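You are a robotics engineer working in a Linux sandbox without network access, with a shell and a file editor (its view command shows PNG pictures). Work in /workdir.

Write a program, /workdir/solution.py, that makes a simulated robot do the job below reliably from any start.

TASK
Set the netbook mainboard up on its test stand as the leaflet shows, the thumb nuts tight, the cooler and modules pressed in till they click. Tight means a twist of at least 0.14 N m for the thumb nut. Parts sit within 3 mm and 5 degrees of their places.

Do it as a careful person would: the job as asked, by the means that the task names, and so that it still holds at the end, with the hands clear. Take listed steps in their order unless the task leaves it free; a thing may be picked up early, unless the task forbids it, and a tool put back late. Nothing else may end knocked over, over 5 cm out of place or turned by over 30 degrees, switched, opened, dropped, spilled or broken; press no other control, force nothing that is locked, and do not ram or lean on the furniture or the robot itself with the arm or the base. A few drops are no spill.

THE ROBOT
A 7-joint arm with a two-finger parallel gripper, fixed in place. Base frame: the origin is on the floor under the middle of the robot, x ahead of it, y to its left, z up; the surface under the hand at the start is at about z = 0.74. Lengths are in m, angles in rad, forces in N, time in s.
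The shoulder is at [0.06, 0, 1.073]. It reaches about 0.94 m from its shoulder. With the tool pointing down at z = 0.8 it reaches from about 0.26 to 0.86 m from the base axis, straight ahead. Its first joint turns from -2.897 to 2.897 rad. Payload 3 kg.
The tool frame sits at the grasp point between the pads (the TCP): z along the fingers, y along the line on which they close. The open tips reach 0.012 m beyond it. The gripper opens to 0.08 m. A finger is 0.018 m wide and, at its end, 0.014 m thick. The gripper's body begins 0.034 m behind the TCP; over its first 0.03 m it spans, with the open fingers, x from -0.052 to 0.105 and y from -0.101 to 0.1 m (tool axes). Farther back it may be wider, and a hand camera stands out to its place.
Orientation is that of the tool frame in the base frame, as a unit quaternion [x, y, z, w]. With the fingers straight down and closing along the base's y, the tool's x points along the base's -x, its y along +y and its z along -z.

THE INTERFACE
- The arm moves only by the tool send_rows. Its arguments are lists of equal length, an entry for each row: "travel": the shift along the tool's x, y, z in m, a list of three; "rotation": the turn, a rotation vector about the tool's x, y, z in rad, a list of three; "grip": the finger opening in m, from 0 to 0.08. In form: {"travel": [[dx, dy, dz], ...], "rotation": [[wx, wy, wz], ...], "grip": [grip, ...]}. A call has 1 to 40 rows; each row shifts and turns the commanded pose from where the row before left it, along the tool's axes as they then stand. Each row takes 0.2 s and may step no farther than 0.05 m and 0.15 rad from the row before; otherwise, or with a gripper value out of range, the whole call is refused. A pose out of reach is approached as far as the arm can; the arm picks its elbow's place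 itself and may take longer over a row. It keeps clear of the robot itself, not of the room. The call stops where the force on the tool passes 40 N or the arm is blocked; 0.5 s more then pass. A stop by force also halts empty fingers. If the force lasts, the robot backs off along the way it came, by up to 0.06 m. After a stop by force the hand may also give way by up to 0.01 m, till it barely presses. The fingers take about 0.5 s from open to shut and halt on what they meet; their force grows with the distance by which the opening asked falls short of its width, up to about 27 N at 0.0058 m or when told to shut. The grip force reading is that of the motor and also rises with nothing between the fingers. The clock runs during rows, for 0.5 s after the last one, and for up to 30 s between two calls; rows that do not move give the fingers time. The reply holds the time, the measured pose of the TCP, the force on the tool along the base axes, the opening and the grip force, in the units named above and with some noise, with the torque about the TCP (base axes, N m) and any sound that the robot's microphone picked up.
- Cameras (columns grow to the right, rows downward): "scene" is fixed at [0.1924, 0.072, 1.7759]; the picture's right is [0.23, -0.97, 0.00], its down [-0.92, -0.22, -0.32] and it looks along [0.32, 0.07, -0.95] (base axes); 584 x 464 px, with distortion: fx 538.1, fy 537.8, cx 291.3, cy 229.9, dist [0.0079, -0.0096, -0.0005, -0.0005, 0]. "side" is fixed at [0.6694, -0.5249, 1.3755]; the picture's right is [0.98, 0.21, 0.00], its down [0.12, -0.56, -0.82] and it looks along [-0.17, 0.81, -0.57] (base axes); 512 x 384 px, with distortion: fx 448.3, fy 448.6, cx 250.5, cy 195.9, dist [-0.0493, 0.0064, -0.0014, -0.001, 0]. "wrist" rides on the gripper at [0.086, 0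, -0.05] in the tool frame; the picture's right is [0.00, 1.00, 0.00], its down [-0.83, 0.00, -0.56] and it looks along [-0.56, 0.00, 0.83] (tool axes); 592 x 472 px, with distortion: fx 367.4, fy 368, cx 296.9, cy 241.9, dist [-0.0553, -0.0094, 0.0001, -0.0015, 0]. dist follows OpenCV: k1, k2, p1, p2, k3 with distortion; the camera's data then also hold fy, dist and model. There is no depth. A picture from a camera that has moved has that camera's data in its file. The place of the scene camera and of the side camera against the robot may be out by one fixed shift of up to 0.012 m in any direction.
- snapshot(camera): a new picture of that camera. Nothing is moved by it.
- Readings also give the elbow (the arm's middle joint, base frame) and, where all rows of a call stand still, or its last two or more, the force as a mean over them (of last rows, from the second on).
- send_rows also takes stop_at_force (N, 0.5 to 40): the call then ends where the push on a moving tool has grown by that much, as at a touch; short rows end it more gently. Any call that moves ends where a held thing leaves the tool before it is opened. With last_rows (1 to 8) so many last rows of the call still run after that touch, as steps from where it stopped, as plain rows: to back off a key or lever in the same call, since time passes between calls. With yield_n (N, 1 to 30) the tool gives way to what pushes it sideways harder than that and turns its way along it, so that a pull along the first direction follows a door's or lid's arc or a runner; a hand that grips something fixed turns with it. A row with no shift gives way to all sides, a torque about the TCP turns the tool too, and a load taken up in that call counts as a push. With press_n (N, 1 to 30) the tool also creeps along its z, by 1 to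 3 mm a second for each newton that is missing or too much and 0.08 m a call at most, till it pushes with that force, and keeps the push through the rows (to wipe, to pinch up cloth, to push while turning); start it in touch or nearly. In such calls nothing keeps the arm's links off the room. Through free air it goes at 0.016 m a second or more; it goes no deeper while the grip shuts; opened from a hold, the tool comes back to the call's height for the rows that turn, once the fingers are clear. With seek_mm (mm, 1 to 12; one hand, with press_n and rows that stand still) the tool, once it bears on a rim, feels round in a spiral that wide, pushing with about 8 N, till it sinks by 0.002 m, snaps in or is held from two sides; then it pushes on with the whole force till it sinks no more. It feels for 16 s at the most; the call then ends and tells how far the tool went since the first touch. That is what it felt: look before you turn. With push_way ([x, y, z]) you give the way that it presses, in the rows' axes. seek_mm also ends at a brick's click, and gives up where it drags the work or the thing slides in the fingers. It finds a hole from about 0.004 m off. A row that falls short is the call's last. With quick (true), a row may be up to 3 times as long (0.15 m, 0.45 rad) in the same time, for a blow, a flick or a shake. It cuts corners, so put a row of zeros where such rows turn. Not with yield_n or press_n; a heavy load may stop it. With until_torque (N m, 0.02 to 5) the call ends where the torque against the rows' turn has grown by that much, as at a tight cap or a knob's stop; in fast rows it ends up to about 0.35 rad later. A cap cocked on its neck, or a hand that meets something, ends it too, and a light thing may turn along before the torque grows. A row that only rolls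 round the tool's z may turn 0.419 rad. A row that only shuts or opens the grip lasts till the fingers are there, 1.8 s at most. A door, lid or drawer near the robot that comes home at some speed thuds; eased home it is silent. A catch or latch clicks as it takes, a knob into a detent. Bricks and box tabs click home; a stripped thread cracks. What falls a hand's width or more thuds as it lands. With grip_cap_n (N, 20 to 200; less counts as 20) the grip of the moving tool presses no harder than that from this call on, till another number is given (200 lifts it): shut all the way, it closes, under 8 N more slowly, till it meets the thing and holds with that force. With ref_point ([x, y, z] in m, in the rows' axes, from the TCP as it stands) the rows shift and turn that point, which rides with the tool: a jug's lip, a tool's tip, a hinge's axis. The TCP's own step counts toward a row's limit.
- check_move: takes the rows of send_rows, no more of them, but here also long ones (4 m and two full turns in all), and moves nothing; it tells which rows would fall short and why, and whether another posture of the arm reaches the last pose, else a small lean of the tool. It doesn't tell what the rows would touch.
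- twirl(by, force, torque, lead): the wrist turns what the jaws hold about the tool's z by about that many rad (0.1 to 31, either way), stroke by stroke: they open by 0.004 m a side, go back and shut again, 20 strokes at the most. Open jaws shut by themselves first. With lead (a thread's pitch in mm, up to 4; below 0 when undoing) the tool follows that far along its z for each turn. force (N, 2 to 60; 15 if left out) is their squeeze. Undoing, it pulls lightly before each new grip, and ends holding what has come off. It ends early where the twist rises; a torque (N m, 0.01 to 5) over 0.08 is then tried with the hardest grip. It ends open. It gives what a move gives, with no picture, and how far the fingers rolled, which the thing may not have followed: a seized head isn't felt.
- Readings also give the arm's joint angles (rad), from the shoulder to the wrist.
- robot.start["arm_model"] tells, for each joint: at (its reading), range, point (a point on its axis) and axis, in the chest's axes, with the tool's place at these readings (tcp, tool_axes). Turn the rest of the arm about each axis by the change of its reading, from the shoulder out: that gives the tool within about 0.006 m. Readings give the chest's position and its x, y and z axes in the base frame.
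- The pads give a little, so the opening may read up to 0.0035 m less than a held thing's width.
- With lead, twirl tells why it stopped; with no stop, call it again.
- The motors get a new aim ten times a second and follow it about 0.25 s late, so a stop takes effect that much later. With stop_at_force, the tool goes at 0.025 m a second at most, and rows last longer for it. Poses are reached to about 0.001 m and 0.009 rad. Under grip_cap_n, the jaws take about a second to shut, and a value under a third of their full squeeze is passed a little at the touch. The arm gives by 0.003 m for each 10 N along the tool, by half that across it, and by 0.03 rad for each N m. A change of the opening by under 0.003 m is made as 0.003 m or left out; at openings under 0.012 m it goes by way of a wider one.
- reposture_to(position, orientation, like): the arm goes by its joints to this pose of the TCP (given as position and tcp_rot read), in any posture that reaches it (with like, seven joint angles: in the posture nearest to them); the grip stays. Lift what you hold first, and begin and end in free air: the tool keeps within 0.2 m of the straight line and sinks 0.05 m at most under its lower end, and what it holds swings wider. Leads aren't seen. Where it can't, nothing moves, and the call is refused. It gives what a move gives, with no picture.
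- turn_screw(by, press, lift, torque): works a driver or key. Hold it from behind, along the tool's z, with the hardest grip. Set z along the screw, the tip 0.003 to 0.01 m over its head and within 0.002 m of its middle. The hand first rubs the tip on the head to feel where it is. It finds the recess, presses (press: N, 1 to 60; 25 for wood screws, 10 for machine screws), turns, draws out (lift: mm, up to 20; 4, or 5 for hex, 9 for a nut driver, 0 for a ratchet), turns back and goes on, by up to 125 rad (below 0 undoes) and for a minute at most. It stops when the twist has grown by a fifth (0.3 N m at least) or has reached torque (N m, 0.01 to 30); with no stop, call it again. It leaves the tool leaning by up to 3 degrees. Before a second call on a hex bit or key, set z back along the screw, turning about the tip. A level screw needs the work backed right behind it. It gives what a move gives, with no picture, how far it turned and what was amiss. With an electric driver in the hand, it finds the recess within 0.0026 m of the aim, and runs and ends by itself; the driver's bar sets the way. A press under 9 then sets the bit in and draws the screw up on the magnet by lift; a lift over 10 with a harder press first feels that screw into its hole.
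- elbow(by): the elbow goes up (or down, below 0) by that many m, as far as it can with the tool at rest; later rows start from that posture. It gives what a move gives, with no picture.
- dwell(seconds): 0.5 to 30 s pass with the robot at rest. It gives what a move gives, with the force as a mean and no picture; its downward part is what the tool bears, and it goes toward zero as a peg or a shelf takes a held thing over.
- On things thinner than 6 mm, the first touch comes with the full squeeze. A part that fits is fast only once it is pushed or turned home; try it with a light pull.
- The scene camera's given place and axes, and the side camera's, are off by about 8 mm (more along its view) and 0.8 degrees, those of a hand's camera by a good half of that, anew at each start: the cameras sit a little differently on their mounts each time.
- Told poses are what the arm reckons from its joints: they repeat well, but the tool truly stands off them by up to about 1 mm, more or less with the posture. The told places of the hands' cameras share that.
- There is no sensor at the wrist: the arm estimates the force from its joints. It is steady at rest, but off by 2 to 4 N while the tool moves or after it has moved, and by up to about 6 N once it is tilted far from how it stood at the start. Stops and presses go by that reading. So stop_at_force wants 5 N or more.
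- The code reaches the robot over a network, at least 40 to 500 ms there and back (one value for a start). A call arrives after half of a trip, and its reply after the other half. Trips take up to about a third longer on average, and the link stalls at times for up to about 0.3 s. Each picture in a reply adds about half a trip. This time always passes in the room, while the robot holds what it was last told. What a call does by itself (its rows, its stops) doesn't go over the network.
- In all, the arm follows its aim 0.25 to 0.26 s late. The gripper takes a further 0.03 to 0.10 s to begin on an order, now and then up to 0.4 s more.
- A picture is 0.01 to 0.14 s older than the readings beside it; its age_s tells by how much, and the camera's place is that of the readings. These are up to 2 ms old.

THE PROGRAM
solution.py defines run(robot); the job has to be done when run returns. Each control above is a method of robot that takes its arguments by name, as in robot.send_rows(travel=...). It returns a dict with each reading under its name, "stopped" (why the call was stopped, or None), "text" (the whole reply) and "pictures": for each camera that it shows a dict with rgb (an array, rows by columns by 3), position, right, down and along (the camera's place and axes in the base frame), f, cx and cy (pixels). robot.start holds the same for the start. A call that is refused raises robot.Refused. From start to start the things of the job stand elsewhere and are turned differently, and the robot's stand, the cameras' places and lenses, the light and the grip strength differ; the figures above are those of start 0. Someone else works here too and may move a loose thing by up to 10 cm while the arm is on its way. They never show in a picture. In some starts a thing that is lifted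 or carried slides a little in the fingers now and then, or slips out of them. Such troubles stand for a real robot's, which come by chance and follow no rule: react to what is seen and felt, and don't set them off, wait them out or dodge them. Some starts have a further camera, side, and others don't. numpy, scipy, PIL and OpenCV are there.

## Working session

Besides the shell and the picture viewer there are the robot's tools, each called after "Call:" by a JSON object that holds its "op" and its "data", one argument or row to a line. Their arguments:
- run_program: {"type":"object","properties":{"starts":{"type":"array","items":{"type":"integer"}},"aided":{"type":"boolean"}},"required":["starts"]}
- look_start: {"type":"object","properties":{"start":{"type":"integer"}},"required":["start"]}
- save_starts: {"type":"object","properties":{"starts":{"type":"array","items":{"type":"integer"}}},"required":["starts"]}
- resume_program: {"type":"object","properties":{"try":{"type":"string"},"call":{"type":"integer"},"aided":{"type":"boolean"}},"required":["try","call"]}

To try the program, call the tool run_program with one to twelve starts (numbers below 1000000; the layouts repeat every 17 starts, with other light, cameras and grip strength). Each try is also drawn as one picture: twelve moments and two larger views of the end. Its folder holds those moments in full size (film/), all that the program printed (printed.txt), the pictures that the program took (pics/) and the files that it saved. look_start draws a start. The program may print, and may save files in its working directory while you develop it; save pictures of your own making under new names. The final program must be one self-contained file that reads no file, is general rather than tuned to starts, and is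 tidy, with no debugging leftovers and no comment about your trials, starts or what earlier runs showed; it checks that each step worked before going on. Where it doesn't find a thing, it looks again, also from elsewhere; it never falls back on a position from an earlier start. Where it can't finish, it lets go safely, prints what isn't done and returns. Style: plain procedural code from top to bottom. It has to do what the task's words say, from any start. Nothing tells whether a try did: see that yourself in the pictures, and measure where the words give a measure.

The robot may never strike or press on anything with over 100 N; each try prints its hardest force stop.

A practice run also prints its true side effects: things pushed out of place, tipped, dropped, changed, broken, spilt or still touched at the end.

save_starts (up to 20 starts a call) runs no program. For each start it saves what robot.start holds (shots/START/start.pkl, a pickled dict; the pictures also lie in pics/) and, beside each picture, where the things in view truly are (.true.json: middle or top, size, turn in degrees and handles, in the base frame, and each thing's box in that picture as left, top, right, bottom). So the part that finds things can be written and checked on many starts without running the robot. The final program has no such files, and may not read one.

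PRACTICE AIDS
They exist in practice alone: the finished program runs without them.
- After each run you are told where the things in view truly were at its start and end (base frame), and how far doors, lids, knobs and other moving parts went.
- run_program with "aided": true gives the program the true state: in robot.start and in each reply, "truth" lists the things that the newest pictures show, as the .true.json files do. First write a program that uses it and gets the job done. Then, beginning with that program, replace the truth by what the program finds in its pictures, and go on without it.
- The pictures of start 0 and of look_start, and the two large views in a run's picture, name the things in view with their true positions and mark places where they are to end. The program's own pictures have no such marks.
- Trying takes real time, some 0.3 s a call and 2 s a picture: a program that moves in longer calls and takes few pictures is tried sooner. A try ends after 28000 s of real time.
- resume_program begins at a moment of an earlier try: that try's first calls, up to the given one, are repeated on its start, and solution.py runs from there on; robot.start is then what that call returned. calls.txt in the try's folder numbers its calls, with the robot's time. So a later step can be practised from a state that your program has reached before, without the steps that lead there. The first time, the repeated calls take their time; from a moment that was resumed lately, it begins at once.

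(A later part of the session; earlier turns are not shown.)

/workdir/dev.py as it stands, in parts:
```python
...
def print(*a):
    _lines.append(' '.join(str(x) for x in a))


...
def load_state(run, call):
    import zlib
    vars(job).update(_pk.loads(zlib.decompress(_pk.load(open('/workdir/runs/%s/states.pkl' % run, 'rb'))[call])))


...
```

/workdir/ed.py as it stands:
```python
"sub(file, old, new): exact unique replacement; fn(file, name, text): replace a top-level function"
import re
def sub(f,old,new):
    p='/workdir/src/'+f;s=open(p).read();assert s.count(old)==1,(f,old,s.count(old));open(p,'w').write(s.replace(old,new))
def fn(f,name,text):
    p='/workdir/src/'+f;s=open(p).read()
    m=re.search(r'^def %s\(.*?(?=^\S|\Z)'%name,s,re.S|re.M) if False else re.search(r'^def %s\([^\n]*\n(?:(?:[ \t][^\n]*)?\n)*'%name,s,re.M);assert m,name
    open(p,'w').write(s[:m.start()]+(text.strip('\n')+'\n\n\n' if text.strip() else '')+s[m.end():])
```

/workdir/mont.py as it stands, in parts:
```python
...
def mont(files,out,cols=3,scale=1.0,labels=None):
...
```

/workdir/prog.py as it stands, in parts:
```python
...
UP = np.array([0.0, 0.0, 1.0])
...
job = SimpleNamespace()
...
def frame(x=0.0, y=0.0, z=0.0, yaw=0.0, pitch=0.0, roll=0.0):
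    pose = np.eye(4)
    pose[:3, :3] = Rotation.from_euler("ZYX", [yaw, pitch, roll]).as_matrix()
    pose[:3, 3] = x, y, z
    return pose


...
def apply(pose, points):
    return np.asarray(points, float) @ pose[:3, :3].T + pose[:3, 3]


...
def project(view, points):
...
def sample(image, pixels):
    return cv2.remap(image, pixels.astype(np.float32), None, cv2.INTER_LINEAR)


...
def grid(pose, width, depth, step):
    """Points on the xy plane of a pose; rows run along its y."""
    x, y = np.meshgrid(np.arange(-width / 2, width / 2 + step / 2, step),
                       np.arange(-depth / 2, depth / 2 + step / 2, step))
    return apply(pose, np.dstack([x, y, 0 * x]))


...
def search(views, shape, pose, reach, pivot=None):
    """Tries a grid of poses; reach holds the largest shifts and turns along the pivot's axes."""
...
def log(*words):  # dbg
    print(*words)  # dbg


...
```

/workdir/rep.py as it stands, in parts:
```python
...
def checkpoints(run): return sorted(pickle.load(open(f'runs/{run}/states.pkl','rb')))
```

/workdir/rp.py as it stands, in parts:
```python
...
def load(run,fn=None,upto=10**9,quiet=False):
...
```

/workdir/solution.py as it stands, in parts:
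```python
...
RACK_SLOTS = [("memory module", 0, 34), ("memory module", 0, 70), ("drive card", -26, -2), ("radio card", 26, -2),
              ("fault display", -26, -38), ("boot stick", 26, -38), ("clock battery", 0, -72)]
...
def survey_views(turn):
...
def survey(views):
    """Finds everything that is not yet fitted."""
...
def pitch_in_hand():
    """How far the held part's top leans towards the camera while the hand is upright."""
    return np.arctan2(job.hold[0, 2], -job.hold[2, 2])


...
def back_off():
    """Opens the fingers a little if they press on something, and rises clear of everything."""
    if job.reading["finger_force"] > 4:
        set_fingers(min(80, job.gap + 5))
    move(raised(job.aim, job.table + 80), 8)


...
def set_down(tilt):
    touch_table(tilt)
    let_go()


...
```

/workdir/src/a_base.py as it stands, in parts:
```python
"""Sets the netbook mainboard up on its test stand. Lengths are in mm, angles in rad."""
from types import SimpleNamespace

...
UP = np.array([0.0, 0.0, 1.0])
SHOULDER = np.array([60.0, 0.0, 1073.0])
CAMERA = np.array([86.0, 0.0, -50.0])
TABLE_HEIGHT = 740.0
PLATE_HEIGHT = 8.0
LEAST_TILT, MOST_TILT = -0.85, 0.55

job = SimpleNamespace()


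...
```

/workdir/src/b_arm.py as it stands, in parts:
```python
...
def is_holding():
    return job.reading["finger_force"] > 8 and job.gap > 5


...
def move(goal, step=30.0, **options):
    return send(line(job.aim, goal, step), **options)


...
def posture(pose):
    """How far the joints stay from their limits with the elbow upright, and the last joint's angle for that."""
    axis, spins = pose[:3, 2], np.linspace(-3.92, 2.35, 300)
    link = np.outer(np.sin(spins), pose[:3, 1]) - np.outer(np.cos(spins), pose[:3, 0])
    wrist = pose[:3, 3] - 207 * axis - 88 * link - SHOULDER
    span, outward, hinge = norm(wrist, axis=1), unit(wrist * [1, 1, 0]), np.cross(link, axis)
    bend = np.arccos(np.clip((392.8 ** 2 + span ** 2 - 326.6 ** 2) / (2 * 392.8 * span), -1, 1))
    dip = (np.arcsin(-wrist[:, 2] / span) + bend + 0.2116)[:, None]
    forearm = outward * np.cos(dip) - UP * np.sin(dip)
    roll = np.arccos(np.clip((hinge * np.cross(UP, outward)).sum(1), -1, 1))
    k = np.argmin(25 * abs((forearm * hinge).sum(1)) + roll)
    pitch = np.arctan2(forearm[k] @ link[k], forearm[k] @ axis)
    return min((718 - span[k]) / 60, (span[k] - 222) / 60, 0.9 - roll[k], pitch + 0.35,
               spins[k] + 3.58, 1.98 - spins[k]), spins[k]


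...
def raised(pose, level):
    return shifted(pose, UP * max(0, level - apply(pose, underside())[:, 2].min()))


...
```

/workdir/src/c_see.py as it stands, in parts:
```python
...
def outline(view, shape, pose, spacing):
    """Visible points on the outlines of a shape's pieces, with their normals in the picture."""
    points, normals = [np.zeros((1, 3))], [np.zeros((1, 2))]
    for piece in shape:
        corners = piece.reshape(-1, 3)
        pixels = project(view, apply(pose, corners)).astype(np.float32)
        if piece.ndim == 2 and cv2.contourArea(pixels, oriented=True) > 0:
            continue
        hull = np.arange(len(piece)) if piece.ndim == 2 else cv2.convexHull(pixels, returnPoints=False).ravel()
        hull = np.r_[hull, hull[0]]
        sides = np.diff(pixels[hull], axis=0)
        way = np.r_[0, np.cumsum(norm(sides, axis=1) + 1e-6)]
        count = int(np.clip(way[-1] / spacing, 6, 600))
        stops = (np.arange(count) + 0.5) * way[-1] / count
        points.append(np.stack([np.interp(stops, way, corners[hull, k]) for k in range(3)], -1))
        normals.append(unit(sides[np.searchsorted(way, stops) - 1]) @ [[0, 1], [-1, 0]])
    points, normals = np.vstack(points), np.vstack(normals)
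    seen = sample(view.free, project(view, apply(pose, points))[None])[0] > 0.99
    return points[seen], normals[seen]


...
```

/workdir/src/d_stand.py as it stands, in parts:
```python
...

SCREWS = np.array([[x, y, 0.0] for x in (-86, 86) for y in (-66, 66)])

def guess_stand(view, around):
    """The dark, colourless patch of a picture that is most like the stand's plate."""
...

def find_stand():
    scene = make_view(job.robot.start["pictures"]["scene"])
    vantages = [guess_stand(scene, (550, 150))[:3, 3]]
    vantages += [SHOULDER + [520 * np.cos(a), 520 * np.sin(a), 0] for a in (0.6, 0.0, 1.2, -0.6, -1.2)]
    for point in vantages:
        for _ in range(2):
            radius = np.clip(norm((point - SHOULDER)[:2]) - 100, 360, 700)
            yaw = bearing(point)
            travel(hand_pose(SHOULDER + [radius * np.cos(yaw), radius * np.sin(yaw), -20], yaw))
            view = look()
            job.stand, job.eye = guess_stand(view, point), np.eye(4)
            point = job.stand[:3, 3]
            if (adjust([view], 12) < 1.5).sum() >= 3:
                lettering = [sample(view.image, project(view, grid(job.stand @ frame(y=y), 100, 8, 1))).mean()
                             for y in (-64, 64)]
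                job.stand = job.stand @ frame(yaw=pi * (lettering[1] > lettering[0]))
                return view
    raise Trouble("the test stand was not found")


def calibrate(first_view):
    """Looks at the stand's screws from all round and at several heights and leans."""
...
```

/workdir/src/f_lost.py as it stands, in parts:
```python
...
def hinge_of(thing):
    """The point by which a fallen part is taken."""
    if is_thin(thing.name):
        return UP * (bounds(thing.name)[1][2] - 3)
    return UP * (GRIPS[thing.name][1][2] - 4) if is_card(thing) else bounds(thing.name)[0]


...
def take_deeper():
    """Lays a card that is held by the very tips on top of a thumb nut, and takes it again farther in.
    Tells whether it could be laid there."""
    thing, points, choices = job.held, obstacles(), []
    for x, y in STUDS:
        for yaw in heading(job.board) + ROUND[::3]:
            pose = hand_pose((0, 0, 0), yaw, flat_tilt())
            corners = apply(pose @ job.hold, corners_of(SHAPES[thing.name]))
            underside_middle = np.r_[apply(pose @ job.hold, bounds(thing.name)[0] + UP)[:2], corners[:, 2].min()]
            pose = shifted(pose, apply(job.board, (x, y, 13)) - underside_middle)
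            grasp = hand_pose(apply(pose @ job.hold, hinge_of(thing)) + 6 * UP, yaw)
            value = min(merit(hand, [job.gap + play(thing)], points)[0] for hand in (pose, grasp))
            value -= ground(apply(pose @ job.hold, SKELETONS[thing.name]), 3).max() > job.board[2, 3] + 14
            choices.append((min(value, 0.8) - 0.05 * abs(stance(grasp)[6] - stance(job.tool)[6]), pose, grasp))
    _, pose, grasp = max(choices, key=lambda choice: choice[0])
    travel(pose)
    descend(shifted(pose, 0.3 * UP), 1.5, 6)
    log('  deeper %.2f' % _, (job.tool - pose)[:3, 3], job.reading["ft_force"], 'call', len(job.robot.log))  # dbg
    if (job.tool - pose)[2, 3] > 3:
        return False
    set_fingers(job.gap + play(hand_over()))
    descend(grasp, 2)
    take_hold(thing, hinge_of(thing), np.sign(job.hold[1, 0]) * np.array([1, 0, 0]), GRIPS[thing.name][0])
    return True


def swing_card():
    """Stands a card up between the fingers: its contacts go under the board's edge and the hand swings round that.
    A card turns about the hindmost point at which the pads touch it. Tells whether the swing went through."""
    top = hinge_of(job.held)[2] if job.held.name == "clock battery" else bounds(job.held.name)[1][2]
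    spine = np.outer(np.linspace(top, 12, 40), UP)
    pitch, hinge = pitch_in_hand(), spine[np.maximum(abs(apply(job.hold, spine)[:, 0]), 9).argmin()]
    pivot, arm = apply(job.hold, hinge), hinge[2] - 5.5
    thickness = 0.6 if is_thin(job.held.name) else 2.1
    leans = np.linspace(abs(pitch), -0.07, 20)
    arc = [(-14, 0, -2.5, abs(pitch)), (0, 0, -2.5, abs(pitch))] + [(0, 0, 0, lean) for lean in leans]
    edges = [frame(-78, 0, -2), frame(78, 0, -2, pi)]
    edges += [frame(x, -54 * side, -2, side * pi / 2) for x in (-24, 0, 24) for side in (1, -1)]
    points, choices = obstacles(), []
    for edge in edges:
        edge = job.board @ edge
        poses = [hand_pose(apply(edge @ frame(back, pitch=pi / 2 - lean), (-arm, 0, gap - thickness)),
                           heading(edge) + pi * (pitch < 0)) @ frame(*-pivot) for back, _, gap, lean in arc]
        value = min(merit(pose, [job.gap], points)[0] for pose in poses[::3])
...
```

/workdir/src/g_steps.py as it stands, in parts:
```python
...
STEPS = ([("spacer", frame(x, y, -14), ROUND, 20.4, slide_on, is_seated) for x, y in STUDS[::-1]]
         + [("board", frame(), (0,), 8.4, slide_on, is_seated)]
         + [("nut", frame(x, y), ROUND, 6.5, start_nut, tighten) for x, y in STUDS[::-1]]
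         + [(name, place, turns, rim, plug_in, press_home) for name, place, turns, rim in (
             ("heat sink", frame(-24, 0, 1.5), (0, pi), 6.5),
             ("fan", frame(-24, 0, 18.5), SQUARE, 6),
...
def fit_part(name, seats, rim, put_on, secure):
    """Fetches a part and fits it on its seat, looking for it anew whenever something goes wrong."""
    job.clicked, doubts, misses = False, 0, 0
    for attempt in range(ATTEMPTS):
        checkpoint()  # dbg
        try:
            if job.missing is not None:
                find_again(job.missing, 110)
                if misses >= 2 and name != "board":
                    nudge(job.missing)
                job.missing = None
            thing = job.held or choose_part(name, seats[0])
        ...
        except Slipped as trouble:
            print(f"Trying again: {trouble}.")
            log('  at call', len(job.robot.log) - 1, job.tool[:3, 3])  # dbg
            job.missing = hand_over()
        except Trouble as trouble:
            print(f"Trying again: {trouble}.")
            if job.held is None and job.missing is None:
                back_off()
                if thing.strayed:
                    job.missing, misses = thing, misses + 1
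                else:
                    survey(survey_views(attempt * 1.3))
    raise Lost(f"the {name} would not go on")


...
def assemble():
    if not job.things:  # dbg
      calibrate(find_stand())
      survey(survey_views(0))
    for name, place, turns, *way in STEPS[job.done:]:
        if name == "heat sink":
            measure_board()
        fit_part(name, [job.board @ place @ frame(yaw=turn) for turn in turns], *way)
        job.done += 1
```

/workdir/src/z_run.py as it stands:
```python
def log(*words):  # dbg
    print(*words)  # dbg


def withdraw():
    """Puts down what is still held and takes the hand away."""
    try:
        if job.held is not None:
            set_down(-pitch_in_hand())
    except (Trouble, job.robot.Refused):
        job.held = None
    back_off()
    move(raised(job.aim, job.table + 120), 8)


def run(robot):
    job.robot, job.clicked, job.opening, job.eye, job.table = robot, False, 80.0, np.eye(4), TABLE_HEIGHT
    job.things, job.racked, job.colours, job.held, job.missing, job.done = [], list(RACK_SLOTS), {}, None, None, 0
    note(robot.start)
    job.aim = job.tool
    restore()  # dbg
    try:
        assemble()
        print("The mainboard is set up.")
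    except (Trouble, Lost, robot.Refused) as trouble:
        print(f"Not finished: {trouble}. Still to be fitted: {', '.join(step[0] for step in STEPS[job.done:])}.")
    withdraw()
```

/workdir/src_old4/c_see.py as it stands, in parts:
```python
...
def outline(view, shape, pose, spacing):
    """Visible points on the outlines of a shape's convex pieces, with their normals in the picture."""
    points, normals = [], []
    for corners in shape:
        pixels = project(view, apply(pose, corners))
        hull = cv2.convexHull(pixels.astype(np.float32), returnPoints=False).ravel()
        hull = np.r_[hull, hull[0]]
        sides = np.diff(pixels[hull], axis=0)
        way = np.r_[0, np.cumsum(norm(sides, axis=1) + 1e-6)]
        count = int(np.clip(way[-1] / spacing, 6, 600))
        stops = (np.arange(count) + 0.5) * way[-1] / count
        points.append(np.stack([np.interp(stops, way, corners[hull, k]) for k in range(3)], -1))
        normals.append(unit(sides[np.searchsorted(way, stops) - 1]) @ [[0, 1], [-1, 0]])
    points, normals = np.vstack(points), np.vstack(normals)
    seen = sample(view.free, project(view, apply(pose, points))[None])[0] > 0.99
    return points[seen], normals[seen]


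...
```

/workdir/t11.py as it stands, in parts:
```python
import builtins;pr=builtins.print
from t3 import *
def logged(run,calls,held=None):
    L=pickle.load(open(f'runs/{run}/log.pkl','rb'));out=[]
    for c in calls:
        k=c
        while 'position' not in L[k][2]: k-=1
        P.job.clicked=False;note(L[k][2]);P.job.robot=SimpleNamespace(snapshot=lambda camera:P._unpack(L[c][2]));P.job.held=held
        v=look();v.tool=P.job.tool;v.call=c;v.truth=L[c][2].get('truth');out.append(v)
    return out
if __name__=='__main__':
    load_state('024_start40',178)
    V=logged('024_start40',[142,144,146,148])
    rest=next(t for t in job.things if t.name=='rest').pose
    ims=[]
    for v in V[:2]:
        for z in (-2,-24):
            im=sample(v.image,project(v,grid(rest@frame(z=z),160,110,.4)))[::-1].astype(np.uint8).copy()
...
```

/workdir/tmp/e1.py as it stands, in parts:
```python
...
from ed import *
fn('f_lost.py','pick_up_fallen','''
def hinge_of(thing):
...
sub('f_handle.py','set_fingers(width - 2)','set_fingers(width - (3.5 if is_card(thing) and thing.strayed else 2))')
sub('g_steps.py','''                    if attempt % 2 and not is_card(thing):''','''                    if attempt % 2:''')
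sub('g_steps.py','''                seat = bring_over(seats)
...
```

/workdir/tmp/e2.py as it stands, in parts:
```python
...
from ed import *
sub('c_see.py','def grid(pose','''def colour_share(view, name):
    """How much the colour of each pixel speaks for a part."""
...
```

View /workdir/tmp/a.png

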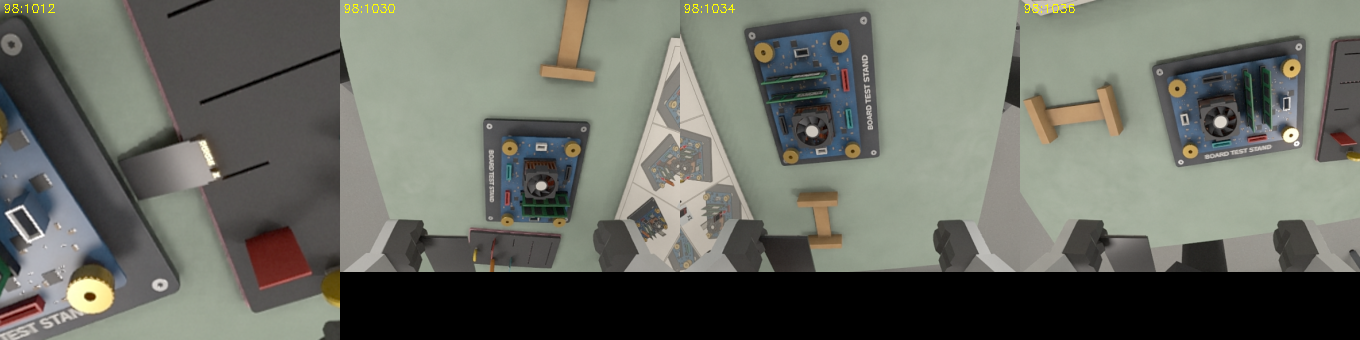

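```bash
cd /workdir && for f in runs/03[0-3]_*/out.txt; do grep -A1 "^  deeper" $f | grep -v "^--" | paste - - | awk -v f=$f '{print substr(f,6,12),$0}' | sed -e 's/  */ /g' -e 's/deeper.*call/@/' | cut -c1-70; done | paste - - ; grep -h "faces\|swung" runs/033_*/out.txt | sed -e 's/: the force.*//' -e 's/  */ /g' -e 's/ call.*//' | awk '/swung/{printf "\n"} {printf "%s", $0}' | cut -c1-170
```

```text
030_start54/ @ 61	 gap 66.7 17.6 [-0.1 0. 5.6]	030_start54/ @ 364	 gap 21.2 17.2 [0.6 0. 4.5]
030_start54/ @ 511	 gap 21.2 16.8 [0.5 0. 5.8]	031_start69/ @ 1034	 gap 21.1 17.4 [ 0.3 -0. 5.1]
031_start82/ @ 796	 gap 66.9 20.8 [-0.2 0. 5.8]	032_start85/ @ 693	Trying again: the fingers missed the memory module.
032_start86/ @ 765	 gap 66.8 19.7 [-1. 0. 6.3]	032_start86/ @ 900	 gap 21.0 9.9 [-0.1 -0. 5.8]
032_start87/ @ 812	 gap 21.2 18.1 [-1.1 0. -6.5]	032_start87/ @ 845	 gap 21.3 18.3 [0.2 0. 5.7]
032_start89/ @ 744	 gap 21.1 20.5 [ 0.2 -0. 6. ]	032_start89/ @ 783	Trying again: the fingers missed the fault display.
032_start91/ @ 875	Trying again: the fingers missed the memory module.	032_start91/ @ 1288	 gap 21.2 19.9 [ 0.3 -0. 5. ]
032_start91/ @ 1424	 gap 20.9 10.2 [0.6 0. 5.6]	032_start94/ @ 985	 gap 21.1 16.1 [-0.6 -0. 5.4]
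032_start95/ @ 839	 gap 21.2 16.7 [ 0.2 -0. 6.4]	032_start97/ @ 852	 gap 66.7 17.5 [0.3 0. 6.7]
032_start97/ @ 1070	 gap 21.1 17.1 [-0. 0. 5.9]	033_start100 @ 705	 gap 66.8 17.9 [-1. 0. 5.9]
033_start100 @ 832	 gap 21.0 18.3 [ 0.5 -0. 5.9]	033_start100 @ 924	 gap 21.2 18.0 [ 0.1 -0. 5.6]
033_start101 @ 726	 gap 66.5 20.2 [0.1 0. 5. ]	033_start102 @ 906	 set down tilt 0.55 [481.1 12.7 756.1] 0.4 [-1.3, -
033_start102 @ 930	 gap 21.1 19.8 [ 0.3 -0. 5.3]	033_start102 @ 1001	 gap 21.1 9.6 [ 1. -0. 4.6]
033_start102 @ 1153	 gap 21.3 19.9 [ 0.1 -0. 6.3]	033_start103 @ 727	 gap 66.8 21.5 [-0.2 0. 5.4]
033_start103 @ 819	 gap 66.8 21.8 [-0.5 -0. 5.2]	033_start104 @ 839	 gap 66.7 19.6 [0. 0. 4.8]
033_start104 @ 975	 gap 21.1 19.0 [ 0. -0. 5.2]	033_start104 @ 1080	 gap 21.1 19.4 [ 1.1 -0. 5.9]
033_start105 @ 917	 gap 66.8 19.9 [0.2 0. 5.9]	033_start105 @ 1076	 gap 21.3 17.2 [0.9 0. 6.3]
033_start105 @ 1180	 gap 21.3 16.8 [-0.1 -0. 5.8]	033_start107 @ 893	 gap 66.6 20.3 [-1. 0. 4.8]
033_start108 @ 762	 gap 21.1 10.0 [ 0.9 -0. 5.4]	033_start108 @ 851	 gap 21.1 17.6 [ 0.5 -0. 5.9]
033_start96/ @ 838	 gap 21.0 19.5 [-0.2 0. 5.1]	033_start96/ @ 991	 gap 21.1 10.2 [-0. 0. 5.2]
033_start98/ @ 1022	Trying again: the fingers missed the drive card.	033_start98/ @ 1812	 gap 21.0 18.0 [ 1.2 -0. 8.9]
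033_start98/ @ 1842	 gap 21.0 17.5 [ 0.8 -0. 8.7]	033_start98/ @ 1873	 gap 21.3 18.1 [-1.1 0. 8.2]
033_start98/ @ 1905	 gap 21.0 16.7 [-1.5 0. 7.9]	033_start98/ @ 2116	 gap 21.3 16.3 [-0.2 0. 6.2]
033_start98/ @ 2234	 gap 21.3 17.0 [ 0.5 -0. 6.1]	033_start99/ @ 847	 gap 21.0 17.4 [-0.2 0. 5.8]

 swung [-0.8 -0.5 0.6] [-5.4, -2.2, 1.2] None faces [233, 225, 155, 147] [ 1.6 0.1 -1. ] pitch -0.08
 swung [ 1.8 -0. 1.5] [-1.8, 0.3, 8.4] None faces [83, 39, 43, 45] [ 2.6 0.1 -6.4] pitch -0.36
 swung [-0.4 -0.2 0. ] [-3.8, 0.9, 0.6] None faces [77, 48, 45, 55] [ 2.9 -0.1 -0.2] pitch -0.15
 swung [-1.3 -1.3 0.8] [-0.8, -4.3, -0.1] None faces [244, 234, 80, 139] [-0.2 -0.5 0.6] pitch -0.01
 swung [-0.1 0. -0. ] [-3.0, -2.5, 0.2] None faces [164, 90, 87, 96] [ 2.5 0.2 -6.6] pitch -0.27
 swung [ 0.7 -0. -0.1] [1.1, -3.5, -1.1] None faces [118, 50, 49, 49] [ 2.1 -0.3 -3. ] pitch -0.34
 swung [-0.4 0.6 -0.3] [-3.1, 1.2, -0.5] None faces [70, 65, 45, 32] [ 1.8 0.5 -3.2] pitch -0.18
 swung [-0.9 -0.9 1.1] [-3.1, -2.9, -0.3] None faces [294, 276, 185, 177] [ 1.4 -0.2 -2.7] pitch -0.16
 swung [-0.8 -0.4 -0.1] [-3.5, -3.1, 0.3] None faces [294, 272, 187, 176] [ 1.7 -0.3 -1.9] pitch -0.14
 swung [ 0.5 0. -0.1] [-5.9, -6.2, -2.7] None faces [241, 223, 98, 137] [ 3.2 -0.1 -0.6] pitch -0.10
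 swung [ 0. -0.9 0.8] [-2.9, -1.9, -1.4] None faces [140, 69, 66, 87] [ 3.3 0.2 -3.9] pitch -0.23
 swung [ 0.7 -0. 0.1] [0.7, -5.1, -2.3] None faces [106, 33, 42, 49] [ 3.1 0.5 -0.6] pitch -0.23
 swung [-0.2 -1. 0.6] [-5.4, -2.7, -2.7] None faces [282, 263, 91, 92] [ 1.4 0. -0.1] pitch -0.06
 swung [ 0.3 -0.5 -0.2] [1.0, -2.9, -1.8] None faces [55, 45, 45, 38] [-9.5 -0.4 -1.4] pitch 0.21
 swung [-0.4 -0.2 0.5] [0.3, -4.0, -0.5] None faces [89, 40, 59, 69] [ 3.8 0.8 -2.3] pitch -0.18
 swung [-0.9 -0.9 1.1] [-2.1, -1.8, 2.0] None faces [245, 230, 97, 90] [ 1.5 -0.8 1. ] pitch -0.08
 swung [-0.4 0.1 0. ] [-0.2, 2.0, 0.5] None faces [33, 33, 9, 9] [-0.5 0. -0.4] pitch 0.04
 swung [0.1 0.1 0.4] [3.0, -3.3, 0.0] None faces [162, 88, 74, 97] [ 1.7 -0.5 -4.6] pitch -0.24
 swung [-0.2 0.1 0.1] [3.4, -1.6, -1.2] None faces [90, 37, 47, 56] [ 2.3 -0.5 0.2] pitch -0.16
 swung [0.4 0.2 0.6] [2.5, -1.4, 0.3] None faces [127, 58, 64, 62] [ 2.1 -0.1 0.5] pitch -0.19
 swung [-0.2 -0.3 0.1] [2.5, -0.3, 0.4] None faces [111, 71, 69, 72] [ 2.9 -0.1 -4.6] pitch -0.29
 swung [ 0.1 0.5 -0.3] [-2.3, 3.0, -0.1] None faces [38, 38, 16, 16] [-1.1 -0.3 -0.5] pitch 0.11
 swung [-27.9 -27.1 -25.9] [-1.8, -3.0, 5.6] stopped in row 3
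 swung [-28.1 -28.1 -25.2] [-3.3, -2.6, 3.2] stopped in row 14
 swung [ 25.5 -26.2 -24.9] [-2.4, -2.0, 1.8] stopped in row 6
 swung [ 28.1 -28.7 -25.1] [-0.6, -1.2, 3.3] stopped in row 14
 swung [-0.3 0.1 -0.2] [-2.6, 0.8, -0.5] None faces [95, 65, 73, 95] [0.3 0.2 1.2] pitch 0.03
 swung [-0.4 0. -0.1] [-1.2, -5.0, -1.4] None faces [89, 67, 79, 98] [ 0.4 -0.2 1.9] pitch 0.03
 swung [-0.2 -0.3 1. ] [-4.3, -3.4, 0.0] None faces [85, 57, 79, 109] [ 2. -0.1 -0.9] pitch -0.23
 swung [-0.8 0.2 0.5] [-1.9, -1.5, -1.4] None faces [112, 52, 48, 50] [ 3.2 -0.3 2.3] pitch -0.19
```

```bash
cd /workdir && python3 - <<'E'
import pickle
for run,c in (('033_start102',1001),('033_start108',762),('033_start96',991),('032_start86',900),('032_start91',1424),('033_start100',832),('033_start104',975)):
    L=pickle.load(open(f'runs/{run}/log.pkl','rb'))
    print(run,c,[(round(1000*L[n][1]['grip'][0],1),round(1000*L[n][2]['finger_gap'],1),L[n][2]['finger_force']) for n in range(c+1,c+9) if L[n][0]=='send_rows'])
E
sed -n '/^radio card t/,$p' runs/033_start98/out.txt | grep -vE "^    place|  sight|  close|  grasp|  down" | sed -e 's/ \[(.*//' -e 's/: the force on.*//' -e 's/Trying again: /!/' -e 's/  */ /g' | cut -c1-120 | awk '/^ fit/{n++; if(n>1) next} !/^ fit/{n=0} 1' | head -75
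```

```text
033_start102 1001 [(27.6, 28.1, 0.0), (18.5, 21.1, 9.6), (18.5, 21.1, 9.7), (18.5, 21.1, 9.8), (18.5, 21.1, 9.9), (18.5, 21.1, 9.8), (18.5, 21.3, 18.9), (18.5, 21.3, 18.4)]
033_start108 762 [(27.6, 28.1, 0.1), (18.5, 21.1, 10.0), (18.5, 21.1, 10.2), (18.5, 21.1, 10.5), (18.5, 21.1, 10.7), (18.5, 21.1, 10.1), (18.5, 21.1, 10.5)]
033_start96 991 [(27.6, 28.1, 0.0), (18.5, 21.1, 10.2), (18.5, 21.1, 10.5), (18.5, 21.1, 10.2), (18.5, 21.1, 10.6), (18.5, 21.1, 10.0), (18.5, 21.4, 20.3), (18.5, 21.4, 19.9)]
032_start86 900 [(27.6, 28.1, 0.0), (18.5, 21.0, 9.9), (18.5, 21.0, 9.5), (18.5, 21.0, 9.7), (18.5, 21.0, 9.8), (18.5, 21.0, 9.0), (18.5, 21.0, 9.1)]
032_start91 1424 [(27.4, 26.9, 0.1), (18.5, 20.9, 10.2), (18.5, 20.9, 10.1), (18.5, 20.9, 9.5), (18.5, 20.9, 9.6), (18.5, 20.9, 9.7), (18.5, 20.9, 9.9), (18.5, 20.9, 9.3)]
033_start100 832 [(27.5, 27.1, 0.2), (18.5, 21.0, 18.3), (18.5, 21.0, 17.9), (18.5, 21.0, 18.3), (18.5, 21.0, 18.6), (18.5, 21.0, 18.8), (18.5, 21.4, 18.6), (18.5, 21.4, 19.0)]
033_start104 975 [(27.6, 28.1, 0.0), (18.5, 21.1, 19.0), (18.5, 21.1, 18.4), (18.5, 21.1, 19.1), (18.5, 21.1, 18.7), (18.5, 21.1, 18.5), (18.5, 21.5, 19.5), (18.5, 21.5, 19.8)]
radio card t 3983 call 1726
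 gap 21.6 16.5 [ 0.3 -0. -0.4]
 hold near [ 0.6 -0. 0.3 -0. -1.2 0. ] 89 far [ 0.5 0.4 -1. ] 90 call 1736
 hold near [-0.1 -0.3 -0.1 -0. 0.2 0. ] 85 far [-0.1 -0. 0.2] 84 call 1741
 hold near [ 0. -0.2 -0.1 0. -0.2 -0. ] 92 far [-0.3 0. 0.1] 93 call 1746
 hold near [ 0.4 0.3 -0.1 -0.1 0.1 -0. ] 86 far [0.1 0.1 0.3] 85 call 1751
 hold near [-0.4 -0.1 0. 0. -0.2 -0.1] 88 far [-0.1 -0.1 -0.5] 87 call 1756
!the radio card did not go on.
radio card t 4035 call 1757
 hold near [ 0.2 -0.1 0.1 -0. 0.1 -0. ] 86 far [-0. 0.3 0.3] 87 call 1758
 hold near [-0. 0.2 -0.2 0. -0.1 -0. ] 86 far [ 0. -0.2 -0.1] 86 call 1763
 hold near [-0.2 -0.4 -0.2 -0.1 0. -0. ] 95 far [-0.4 -0. 0.2] 96 call 1768
 hold near [-0.1 0. 0.1 0. 0. 0.1] 93 far [-0.2 0.2 0.1] 93 call 1773
 hold near [-0. 0.1 0.2 -0. 0.2 -0. ] 93 far [-0.1 0.2 0.2] 95 call 1778
 set down tilt -0.03 [420.2 301.2 765.3] -0.2 [1.1, -0.7, 0.8]
!the radio card did not go on.
radio card t 4084 call 1784
 colour [-14. -12. 0.] 0.25
!the radio card is not where it was.
 fit [408. 290.8 742.3] lean 90 fit 0.59 sil 0.58
radio card t 4127 call 1805
 rescue lean 90 hand [-0. 0. 0. 0.] [-0. -0. 9.2] [-1. 0. 0.] 32 value -0.02 call 1805
 gap 21.0 18.8 [ 0.1 -0. 9.4]
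 deeper 0.61 [-0.1 -0.2 -0.2] [0.3, -0.3, 3.2] call 1812
 gap 21.0 18.0 [ 1.2 -0. 8.9]
 swing 0.40 [-24. -54. -2.] [ 4.2 -0. 8.9] 1.58 call 1816
 swung [-27.9 -27.1 -25.9] [-1.8, -3.0, 5.6] stopped in row 3
 set down tilt -0.01 [420.9 301.1 752.8] -0.3 [0.4, -2.8, 5.0]
 fit [429.9 308.3 742.5] lean 90 fit 0.58 sil 0.59
 rescue lean 90 hand [-0. 0. 0. 0.] [-0. 0. 9.] [-1. 0. 0.] 32 value -0.00 call 1835
 gap 21.0 18.7 [-0.2 0. 9.3]
 deeper 0.61 [ 0.1 -0.6 0.1] [0.1, 0.1, 1.4] call 1842
 gap 21.0 17.5 [ 0.8 -0. 8.7]
 swing 0.40 [-24. -54. -2.] [ 3.8 -0. 8.7] 1.57 call 1846
 swung [-28.1 -28.1 -25.2] [-3.3, -2.6, 3.2] stopped in row 14
 set down tilt 0.00 [420.2 302.6 752.4] -0.6 [1.0, 0.8, 2.3]
 fit [429.7 309.3 742.5] lean 90 fit 0.59 sil 0.59
 rescue lean 90 hand [-0. 0. 0. -0.] [0. 0. 8.9] [-1. 0. 0.] 32 value 0.00 call 1864
 gap 21.3 17.1 [-0.1 0. 9.6]
 deeper 0.64 [-0.6 0.6 0.6] [0.2, -1.9, 2.8] call 1873
 gap 21.3 18.1 [-1.1 0. 8.2]
 swing 0.39 [78. 0. -2.] [ 1.9 -0. 8.2] 1.57 call 1877
 swung [ 25.5 -26.2 -24.9] [-2.4, -2.0, 1.8] stopped in row 6
 set down tilt -0.00 [485.2 236.3 752.6] -0.4 [1.0, -1.2, 1.7]
 fit [479.4 247.6 742.3] lean 90 fit 0.57 sil 0.64
 rescue lean 90 hand [-0. -0. 0. 1.6] [ 0. -0. 9.3] [-1. 0. 0.] 32 value -0.04 call 1896
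 gap 21.3 16.9 [0. 0. 9.4]
 deeper 0.71 [-0.1 0.3 0.9] [1.0, 0.3, 1.1] call 1905
 gap 21.0 16.7 [-1.5 0. 7.9]
 swing 0.39 [78. 0. -2.] [ 1.5 -0. 7.9] 1.57 call 1909
 swung [ 28.1 -28.7 -25.1] [-0.6, -1.2, 3.3] stopped in row 14
 set down tilt 0.00 [485.1 237.5 752.4] -0.6 [-2.5, -1.5, 1.3]
 fit [477.7 248.9 745.7] lean 91 fit 0.33 sil 0.42
 rescue lean 89 hand [ 0. 0. -0. -1.6] [ 0. -0. 6.8] [-1. 0. 0.] 32 value 0.21 call 1944
 gap 21.3 16.8 [-0.1 0. 7.6]
 swing 0.40 [-78. -0. -2.] [ 2.9 -0. 7.5] 1.56 call 1951
 swung [-0.3 0.1 -0.2] [-2.6, 0.8, -0.5] None
 set down tilt -0.00 [383.2 444.7 779.7] 1.4 [0.2, -0.5, 0.8]
 faces [95, 65, 73, 95] [0.3 0.2 1.2] pitch 0.03 call 1960
 hold near [-0.6 -0. -0.1 0.1 0.4 -0. ] -10 far [-0.4 13.9 2.5] -9 call 1963
 lower err [-0.3 -0.3] end [0.1 0.3 5.3] F [-0.9, -0.5, 2.5] True
 wiggle 28 [-1.7 -2.2 -0.1] [-1.7, -0.2, 3.8]
 press -0.1 [-2.1, -0.6, 14.5] False
 hold near [ 0.5 -0.3 -0.2 -0.2 -3.2 0.4] -17 far [-0.2 13.9 -2.2] -12 call 2007
 lower err [-0.1 -0.9] end [-0.4 -0.5 5.8] F [-0.2, 0.2, 2.4] True
 wiggle 28 [-0.4 -0.9 -1.1] [-5.1, -0.4, 9.3]
 hold near [-0.1 0.1 -0.2 0.1 -3. -0. ] -14 far [-0.7 16.8 -3.9] 13 SLID call 2051
 lower err [-0.2 0.5] end [ 0.3 0.4 -7.2] F [-0.8, -0.9, 1.4] False
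 press -4.7 [-1.0, -2.7, 2.7] False
 height -11.7
 hold near [-1.6 0.3 0.6 -0.1 -2. 0.1] -33 far [-0.1 11.2 0.8] 34 SLID call 2065
 lower err [-0.2 0.3] end [-0.7 0. -7.2] F [-0.8, -1.7, 2.1] False
 press -4.4 [-0.2, -1.5, 1.7] False
 height -11.4
 hold near [ 2.5 -0.3 -0.2 0. 0.8 0.3] -17 far [-0.5 8.3 9.6] 37 SLID call 2079
```

```bash
cd /workdir && python3 - <<'E'
import glob,re,numpy as np
rows=[]
for f in sorted(glob.glob('runs/03[0-3]_*/out.txt')):
    T=open(f).read().split('\n')
    for i,l in enumerate(T):
        if l.startswith('  deeper') and T[i+1].startswith('  gap') and 'start98' not in f:
            dz=float(re.search(r'\[(.*?)\]',l)[1].split()[2]);g=T[i+1].split();z=float(re.search(r'\[(.*?)\]',T[i+1])[1].split()[2])
            rows.append((round(z+dz,1),z,float(g[2]),float(g[1])))
for r in sorted(rows): print(r,'<<<' if r[2]<12 else '',end=' | ')
print()
# all other grips of lying thin cards
for f in sorted(glob.glob('runs/03[0-3]_*/out.txt')):
    T=open(f).read().split('\n')
    for i,l in enumerate(T):
        if l.startswith('  down') and T[i+1].startswith('  gap'):
            g=T[i+1].split()
            if float(g[2])<14: print(f[5:17],T[i-1][:90],T[i+1])
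E
```

```text
(4.7, 5.3, 19.8, 21.1)  | (5.1, 5.1, 17.4, 21.1)  | (5.4, 4.8, 19.6, 66.7)  | (5.4, 5.8, 16.8, 21.2)  | (5.5, 5.4, 16.1, 21.1)  | (5.6, 5.7, 18.3, 21.3)  | (5.7, 5.9, 17.1, 21.1)  | (5.7, 6.0, 20.5, 21.1)  | (5.8, -6.5, 18.1, 21.2)  | (5.8, 5.4, 21.5, 66.8)  | (5.8, 5.9, 18.3, 21.0)  | (5.9, 4.5, 17.2, 21.2)  | (5.9, 4.6, 9.6, 21.1) <<< | (5.9, 5.2, 19.0, 21.1)  | (5.9, 5.4, 10.0, 21.1) <<< | (5.9, 6.3, 19.7, 66.8)  | (6.0, 5.0, 19.9, 21.2)  | (6.0, 5.2, 21.8, 66.8)  | (6.0, 5.8, 9.9, 21.0) <<< | (6.1, 6.3, 19.9, 21.3)  | (6.2, 5.8, 20.8, 66.9)  | (6.3, 5.6, 10.2, 20.9) <<< | (6.4, 5.2, 10.2, 21.1) <<< | (6.4, 6.7, 17.5, 66.7)  | (6.5, 5.0, 20.2, 66.5)  | (6.5, 5.6, 17.6, 66.7)  | (6.5, 5.8, 16.8, 21.3)  | (6.5, 5.9, 17.9, 66.8)  | (6.5, 6.3, 17.2, 21.3)  | (6.6, 5.9, 19.9, 66.8)  | (6.9, 4.8, 20.3, 66.6)  | (6.9, 5.8, 17.4, 21.0)  | (6.9, 5.9, 19.4, 21.1)  | (6.9, 6.4, 16.7, 21.2)  | (7.1, 5.1, 19.5, 21.0)  | (7.1, 5.6, 18.0, 21.2)  | (7.1, 5.9, 17.6, 21.1)  | 
```

```bash
cd /workdir && python3 - <<'E'
from ed import *
sub('f_lost.py','hinge_of(thing)) + 6 * UP, yaw)','hinge_of(thing)) + 3.8 * UP, yaw)')
sub('f_lost.py','leans = np.linspace(abs(pitch), -0.07, 20)','leans = np.linspace(abs(pitch), 0.05, 20)')
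sub('f_lost.py','[(-14, 0, -2.5, abs(pitch)), (0, 0, -2.5, abs(pitch))]','[(-14, 0, -2, abs(pitch)), (0, 0, -2, abs(pitch))]')
sub('b_arm.py','job.reading["finger_force"] > 8 and','job.reading["finger_force"] > 5.5 and')
E
for s in 96 99 102 103 104 105; do echo == $s; grep -E "injected|rescue|  fit|nudge|down|  gap|^Try|at call|deeper" runs/033_start$s/out.txt | sed -e 's/ sil.*//' -e 's/Trying again: /!/' -e 's/  */ /g' -e 's/rescue lean//' | grep -B4 -E "blocked|missed|no room" | grep -v "^--" | cut -c1-120 | head -16; done; grep -B12 -A3 "memory module slipped" runs/033_start103/out.txt | tail -16 | cut -c1-150;  grep -B8 -A1 "display slipped" runs/033_start105/out.txt | tail -10 | cut -c1-150
```

```text
== 96
!the radio card slipped out of the fingers.
 at call 776 [609.6 380.3 804.2]
 fit [622.2 336.7 742.3] lean 91 fit 0.56
  91 hand [-0. 0. 0. 0.3] [-4. -0. 9.2] [-1. 0. 0.] 27 value -0.62 call 801
!the hand was blocked on its way to the radio card.
!the fault display slipped out of the fingers.
 at call 872 [581.8 396.8 823.1]
 fit [607.7 319.3 742.2] lean 91 fit 0.56
  91 hand [-0. -0. 0. 1.6] [ 2. -0. 9.5] [-1. 0. 0.] 27 value -0.52 call 899
!the hand was blocked on its way to the fault display.
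 fit [607.6 319.2 742. ] lean 91 fit 0.57
  91 hand [-0. -0. 0. 1.6] [2. 0. 9.6] [-1. 0. 0.] 27 value -0.52 call 925
!the hand was blocked on its way to the fault display.
== 99
 injected drop memory module 690
!the memory module slipped out of the fingers.
 at call 690 [541.8 256.7 816.1]
 fit [566.5 222.7 772.2] lean 164 fit 0.45
!there is no room to grasp the memory module.
== 102
 at call 1078 [535.3 183.1 795.4]
 fit [526.6 141.4 745.9] lean 106 fit 0.55
  106 hand [ 0. 0. -0. -1.3] [-8. -0. 6.2] [-0. -0. -1.] 39.0 value -2.53 call 1101
 down 11.895405832302117 [-2.4, -0.3, 2.7]
!the fingers missed the fault display.
== 103
== 104
 at call 630 [728.2 245.4 792.4]
 fit [737.6 222.9 750.8] lean 91 fit 0.52
  91 hand [-0. 0. 0. 0.5] [ 0. 0. 11.9] [-1. 0. 0.] 72.6 value -0.47 call 655
 down 22.422600027513113 [0.1, -1.6, 0.6]
!the fingers missed the memory module.
 fit [736.7 223.9 750.6] lean 92 fit 0.51
  92 hand [-0. 0. 0. 0.5] [ 0. 0. 12.1] [-1. 0. 0.] 72.6 value -0.52 call 686
 down 21.22260002751318 [0.2, 0.3, 0.0]
!the fingers missed the memory module.
 nudged [27.8 16. 0.8] [0.8, -0.4, 2.3]
 fit [746. 238.7 750.6] lean 86 fit 0.57
  86 hand [-0. 0. 0. 1.] [ 0. 0. 11.] [-1. 0. 0.] 77.6 value -0.44 call 748
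 down 22.322600027513204 [-2.2, -0.8, 1.8]
!the fingers missed the memory module.
 at call 1009 [745.2 196.7 792.8]
 fit [762.9 163.2 752.1] lean 89 fit 0.53
== 105
  faces [294, 276, 185, 177] [ 1.4 -0.2 -2.7] pitch -0.16 call 738
  hold near [-0.5  0.3 -0.4 -0.1 -0.5 -0.1] 513 far [-0.2 -0.5 -0.7] 517  call 741
  lower err [0.5 0. ] end [0.8 0.  2.3] F [0.6, -0.2, 1.4] True
  press -0.2 [-3.0, -1.2, 16.2] False
  press -1.2 [-4.9, -1.7, 26.3] True
  height 0.9
  seated [0.1 0.1 0.  0.  0.  0.9] fit 0.39
memory module t 1760 call 762
  sight memory module [-0.2 -0.1  0.   0.   0.  -0.4] fit 0.37
  grasp tilt 0.0 spin 0.61 open 80 direct True q [0.309, 0.719, -0.086, 1.66, 0.127, 0.721, -0.703]
  close [-0.1 -0.7 -0.1 -2.8  0.   0.4] fit 0.49 0.47
  gap 67.2 17.2 [-1.  0.  0.]
Trying again: the memory module slipped out of the fingers.
  at call 769 [646.3 209.3 797.2]
    place [660.4 186.1 742.3] 0.44
    place [710.4 180.1 752.3] 0.23
    place [584.4 380.4 750. ] 0.16
    place [608.4 346.4 755. ] 0.16
    place [616.4 232.4 742. ] 0.34
    fit [607.1 236.6 741.8] lean 91 fit 0.59 sil 0.40 [(191, 91), (191, 91), (172, 91), (135, 89), (131, 89), (131, 88), (121, 85), (101, 100)]
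fault display t 2359 call 1145
  rescue lean 91 hand [-0.  -0.   0.   1.6] [ 0.  -0.   9.8] [0. 0. 1.] 39.0 value -1.77 call 1145
  down 12.045989215450959 [0.2, -2.5, 0.5]
  gap 33.3 17.7 [ 0.4  0.  10.1]
Trying again: the fault display slipped out of the fingers.
  at call 1150 [581.7 192.7 793.7]
```

```bash
cd /workdir && cat > t40.py <<'E'
from rep import *
run='033_start96';c=[k for k in checkpoints(run) if k>=872][0];load_state(run,c)
L=pickle.load(open(f'runs/{run}/log.pkl','rb'))
calls=[n for n in range(c,899) if L[n][0]=='snapshot'][-4:];V=logged(run,calls)
rack=next(t for t in job.things if t.name=='rack').pose;ims=[]
for v in V[:4]:
    im=sample(v.image,project(v,grid(rack@frame(z=10),130,200,.4)))[::-1];im=(255*(im/255)**.6).astype(np.uint8)[...,::-1].copy()
    cv2.rectangle(im,(int(19/.4),int(15/.4)),(int(111/.4),int(185/.4)),(0,255,0),1);ims.append(im)
mont(ims,'tmp/a.png',4,1)
pr([t for l in L[:120] for t in l[2].get('truth',[]) if 'foam' in t['name']][:1], {t['name'] for l in L for t in l[2].get('truth',[])})
pr(apply(inv(rack),[607.7,319.3,742]),apply(inv(job.stand),[607.7,319.3,742]))
for n in range(899,904): pr(n,L[n][0],L[n][2].get('position'),L[n][2].get('ft_force'),(L[n][2].get('stopped') or '')[:30])
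E
python3 t40.py
```

```text
[] {'thumb nut', 'netbook mainboard', 'copper heat sink', 'radio card', 'nylon spacer', 'clip-on fan', 'drive card', 'memory module', 'fault code display'}
[-76.1 -15.6   1.3] [124.5 -54.3  -6.7]
899 send_rows [0.6133, 0.3088, 0.8324] [-1.0, 1.5, -0.1] 
900 send_rows [0.6132, 0.3088, 0.7967] [0.1, 0.9, 0.1] 
901 send_rows [0.6134, 0.3085, 0.756] [-1.4, 0.3, 1.7] stopped in row 12: the force o
902 send_rows [0.6134, 0.3081, 0.8326] [-0.4, 1.6, -0.5] 
903 send_rows [0.6134, 0.3082, 0.8324] [-0.1, 1.5, -0.2] 
```

View /workdir/tmp/a.png

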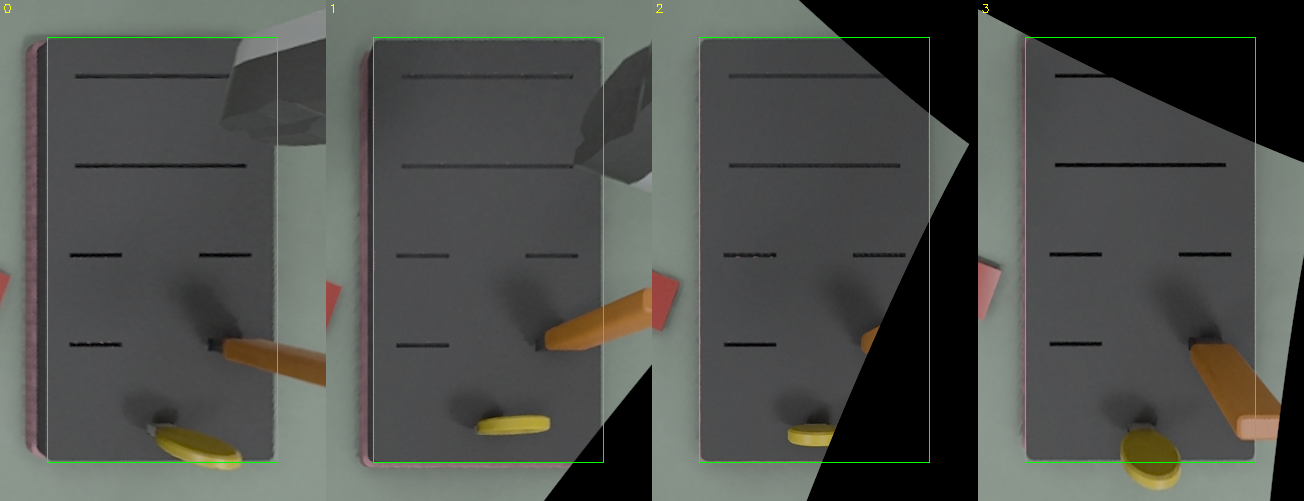

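```bash
cd /workdir && cp -r src src_old11 && python3 - <<'E'
from ed import *
sub('c_see.py','''    points, normals = [np.zeros((1, 3))], [np.zeros((1, 2))]
''','''    points, normals = [], []
''')
sub('c_see.py','''    points, normals = np.vstack(points), np.vstack(normals)
''','''    if not points:
        return np.zeros((0, 3)), np.zeros((0, 2))
    points, normals = np.vstack(points), np.vstack(normals)
''')
sub('g_steps.py','''    if not job.things:  # dbg
      calibrate(find_stand())
      survey(survey_views(0))
''','''    calibrate(find_stand())
    survey(survey_views(0))
''')
sub('g_steps.py','job.clicked, doubts, misses = False, 0, 0\n    for','job.clicked, doubts, misses, thing = False, 0, 0, None\n    for')
sub('g_steps.py','                if thing.strayed:\n','                if thing is not None and thing.strayed:\n')
sub('g_steps.py','''    """Fetches a part and fits it on its seat, looking for it anew whenever something goes wrong."""
''','''    """Fetches a part and fits it on its seat, looking for it anew whenever something goes wrong.
    Doubts count how often it was on its seat but not home, misses how often it could not be taken."""
''')
sub('a_base.py','''SHOULDER = np.array([60.0, 0.0, 1073.0])
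CAMERA = np.array([86.0, 0.0, -50.0])
''','''SHOULDER = np.array([60.0, 0.0, 1073.0])
UPPER_ARM, FOREARM, WRIST_LINK, HAND_LENGTH = 326.6, 392.8, 88.0, 207.0
CAMERA = np.array([86.0, 0.0, -50.0])
FINGER_TIP = 12.2
''')
sub('b_arm.py','207 * axis - 88 * link','HAND_LENGTH * axis - WRIST_LINK * link')
sub('b_arm.py','(392.8 ** 2 + span ** 2 - 326.6 ** 2) / (2 * 392.8 * span)','(FOREARM ** 2 + span ** 2 - UPPER_ARM ** 2) / (2 * FOREARM * span)')
import re,glob
for f in glob.glob('src/*.py'):
    if 'a_base' in f: continue
    s=open(f).read();t=re.sub(r'(?<![\d.])12\.2(?!\d)','FINGER_TIP',s)
    if t!=s: open(f,'w').write(t)
sub('a_base.py','''job = SimpleNamespace()
''','''# What is known so far: the robot's last reading, the things on the table, the part in the hand.
job = SimpleNamespace()
''')
sub('a_base.py','''"""Sets the netbook mainboard up on its test stand. Lengths are in mm, angles in rad."""
''','''"""Sets the netbook mainboard up on its test stand, in the order of the leaflet.

The hand's camera is calibrated on the stand's screws and then finds every part by its colours and edges.
Each part is grasped, measured in the fingers, put on and checked; one that slips out is looked for and righted.
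Lengths are in mm and angles in rad, and poses are 4 x 4 matrices in the base frame.
"""
''')
sub('d_stand.py','''    vantages = [guess_stand(scene, (550, 150))[:3, 3]]
''','''    vantages = [guess_stand(scene, WORK_AREA)[:3, 3]]
''')
sub('d_stand.py','''SCREWS = np''','''WORK_AREA = (550, 150)
SCREWS = np''')
sub('d_stand.py','''def find_stand():
''','''def find_stand():
    """Looks where the scene camera suggests, then elsewhere; the lettering tells the stand's front."""
''')
fn('z_run.py','withdraw','''
def withdraw():
    """Puts down what is still held and takes the hand away."""
    try:
        if job.held is not None:
            set_down(-pitch_in_hand())
    except (Trouble, job.robot.Refused):
        job.held = None
    back_off()
    move(raised(job.aim, job.table + 120), 8)
''')
sub('z_run.py','''    job.things, job.racked, job.colours, job.held, job.missing, job.done = [], list(RACK_SLOTS), {}, None, None, 0
''','''    job.things, job.racked, job.colours = [], list(RACK_SLOTS), {}
    job.held, job.missing, job.done = None, None, 0
''')
sub('z_run.py','''        print(f"Not finished: {trouble}. Still to be fitted: {', '.join(step[0] for step in STEPS[job.done:])}.")
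''','''        left = ", ".join(step[0] for step in STEPS[job.done:])
        print(f"Not finished: {trouble}. Still to be fitted: {left}.")
''')
E
./build final; awk 'length>120{print FILENAME": "FNR": "$0}' solution.py; python3 -m pyflakes solution.py 2>&1 | head; grep -n "dbg\|log(\|checkpoint\|inject\|restore" solution.py; wc -l solution.py
```

```text
solution.py: 823:             guesses = [frame(*points[cell][:2], job.table + level, heading(job.stand) + turn + extra) for extra in turns]
solution.py: 824:             pose, fit = max((locate(views, full_shape(name), guess, 14, 0 if len(turns) == 1 else 0.2 if width < 50 else 0.06)
solution.py: 1284:     """Grasps a lying part, if possible with the hand tilted so that tilting back will raise it; gives the tilt for that.
solution.py: 1308:                 value = min(value, 0.6) - 2 * (value < 0) + 0.1 * min(depth, 4) - short - abs(across[2]) - 0.05 * abs(tilt)
solution.py: 1309:                 plans.append((value, pose @ frame(z=1.0 * (depth < 2.5)), min(opening, 80), (point, axis, span), wanted))
solution.py: 1516:         move(shifted(middle, [radius * np.cos(angle), radius * np.sin(angle), (job.tool - middle)[2, 3] - 1.4]), loaded=True)
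python3.13: No module named pyflakes
483:    red, green, blue = np.moveaxis(np.log(cv2.blur(view.image, (3, 3)) + 12), -1, 0)
638:    colour = np.log(sample(cv2.blur(view.image, (3, 3)), pixels) + 8)
758:    colour = np.log(total / weights + 6)
1685 solution.py
```

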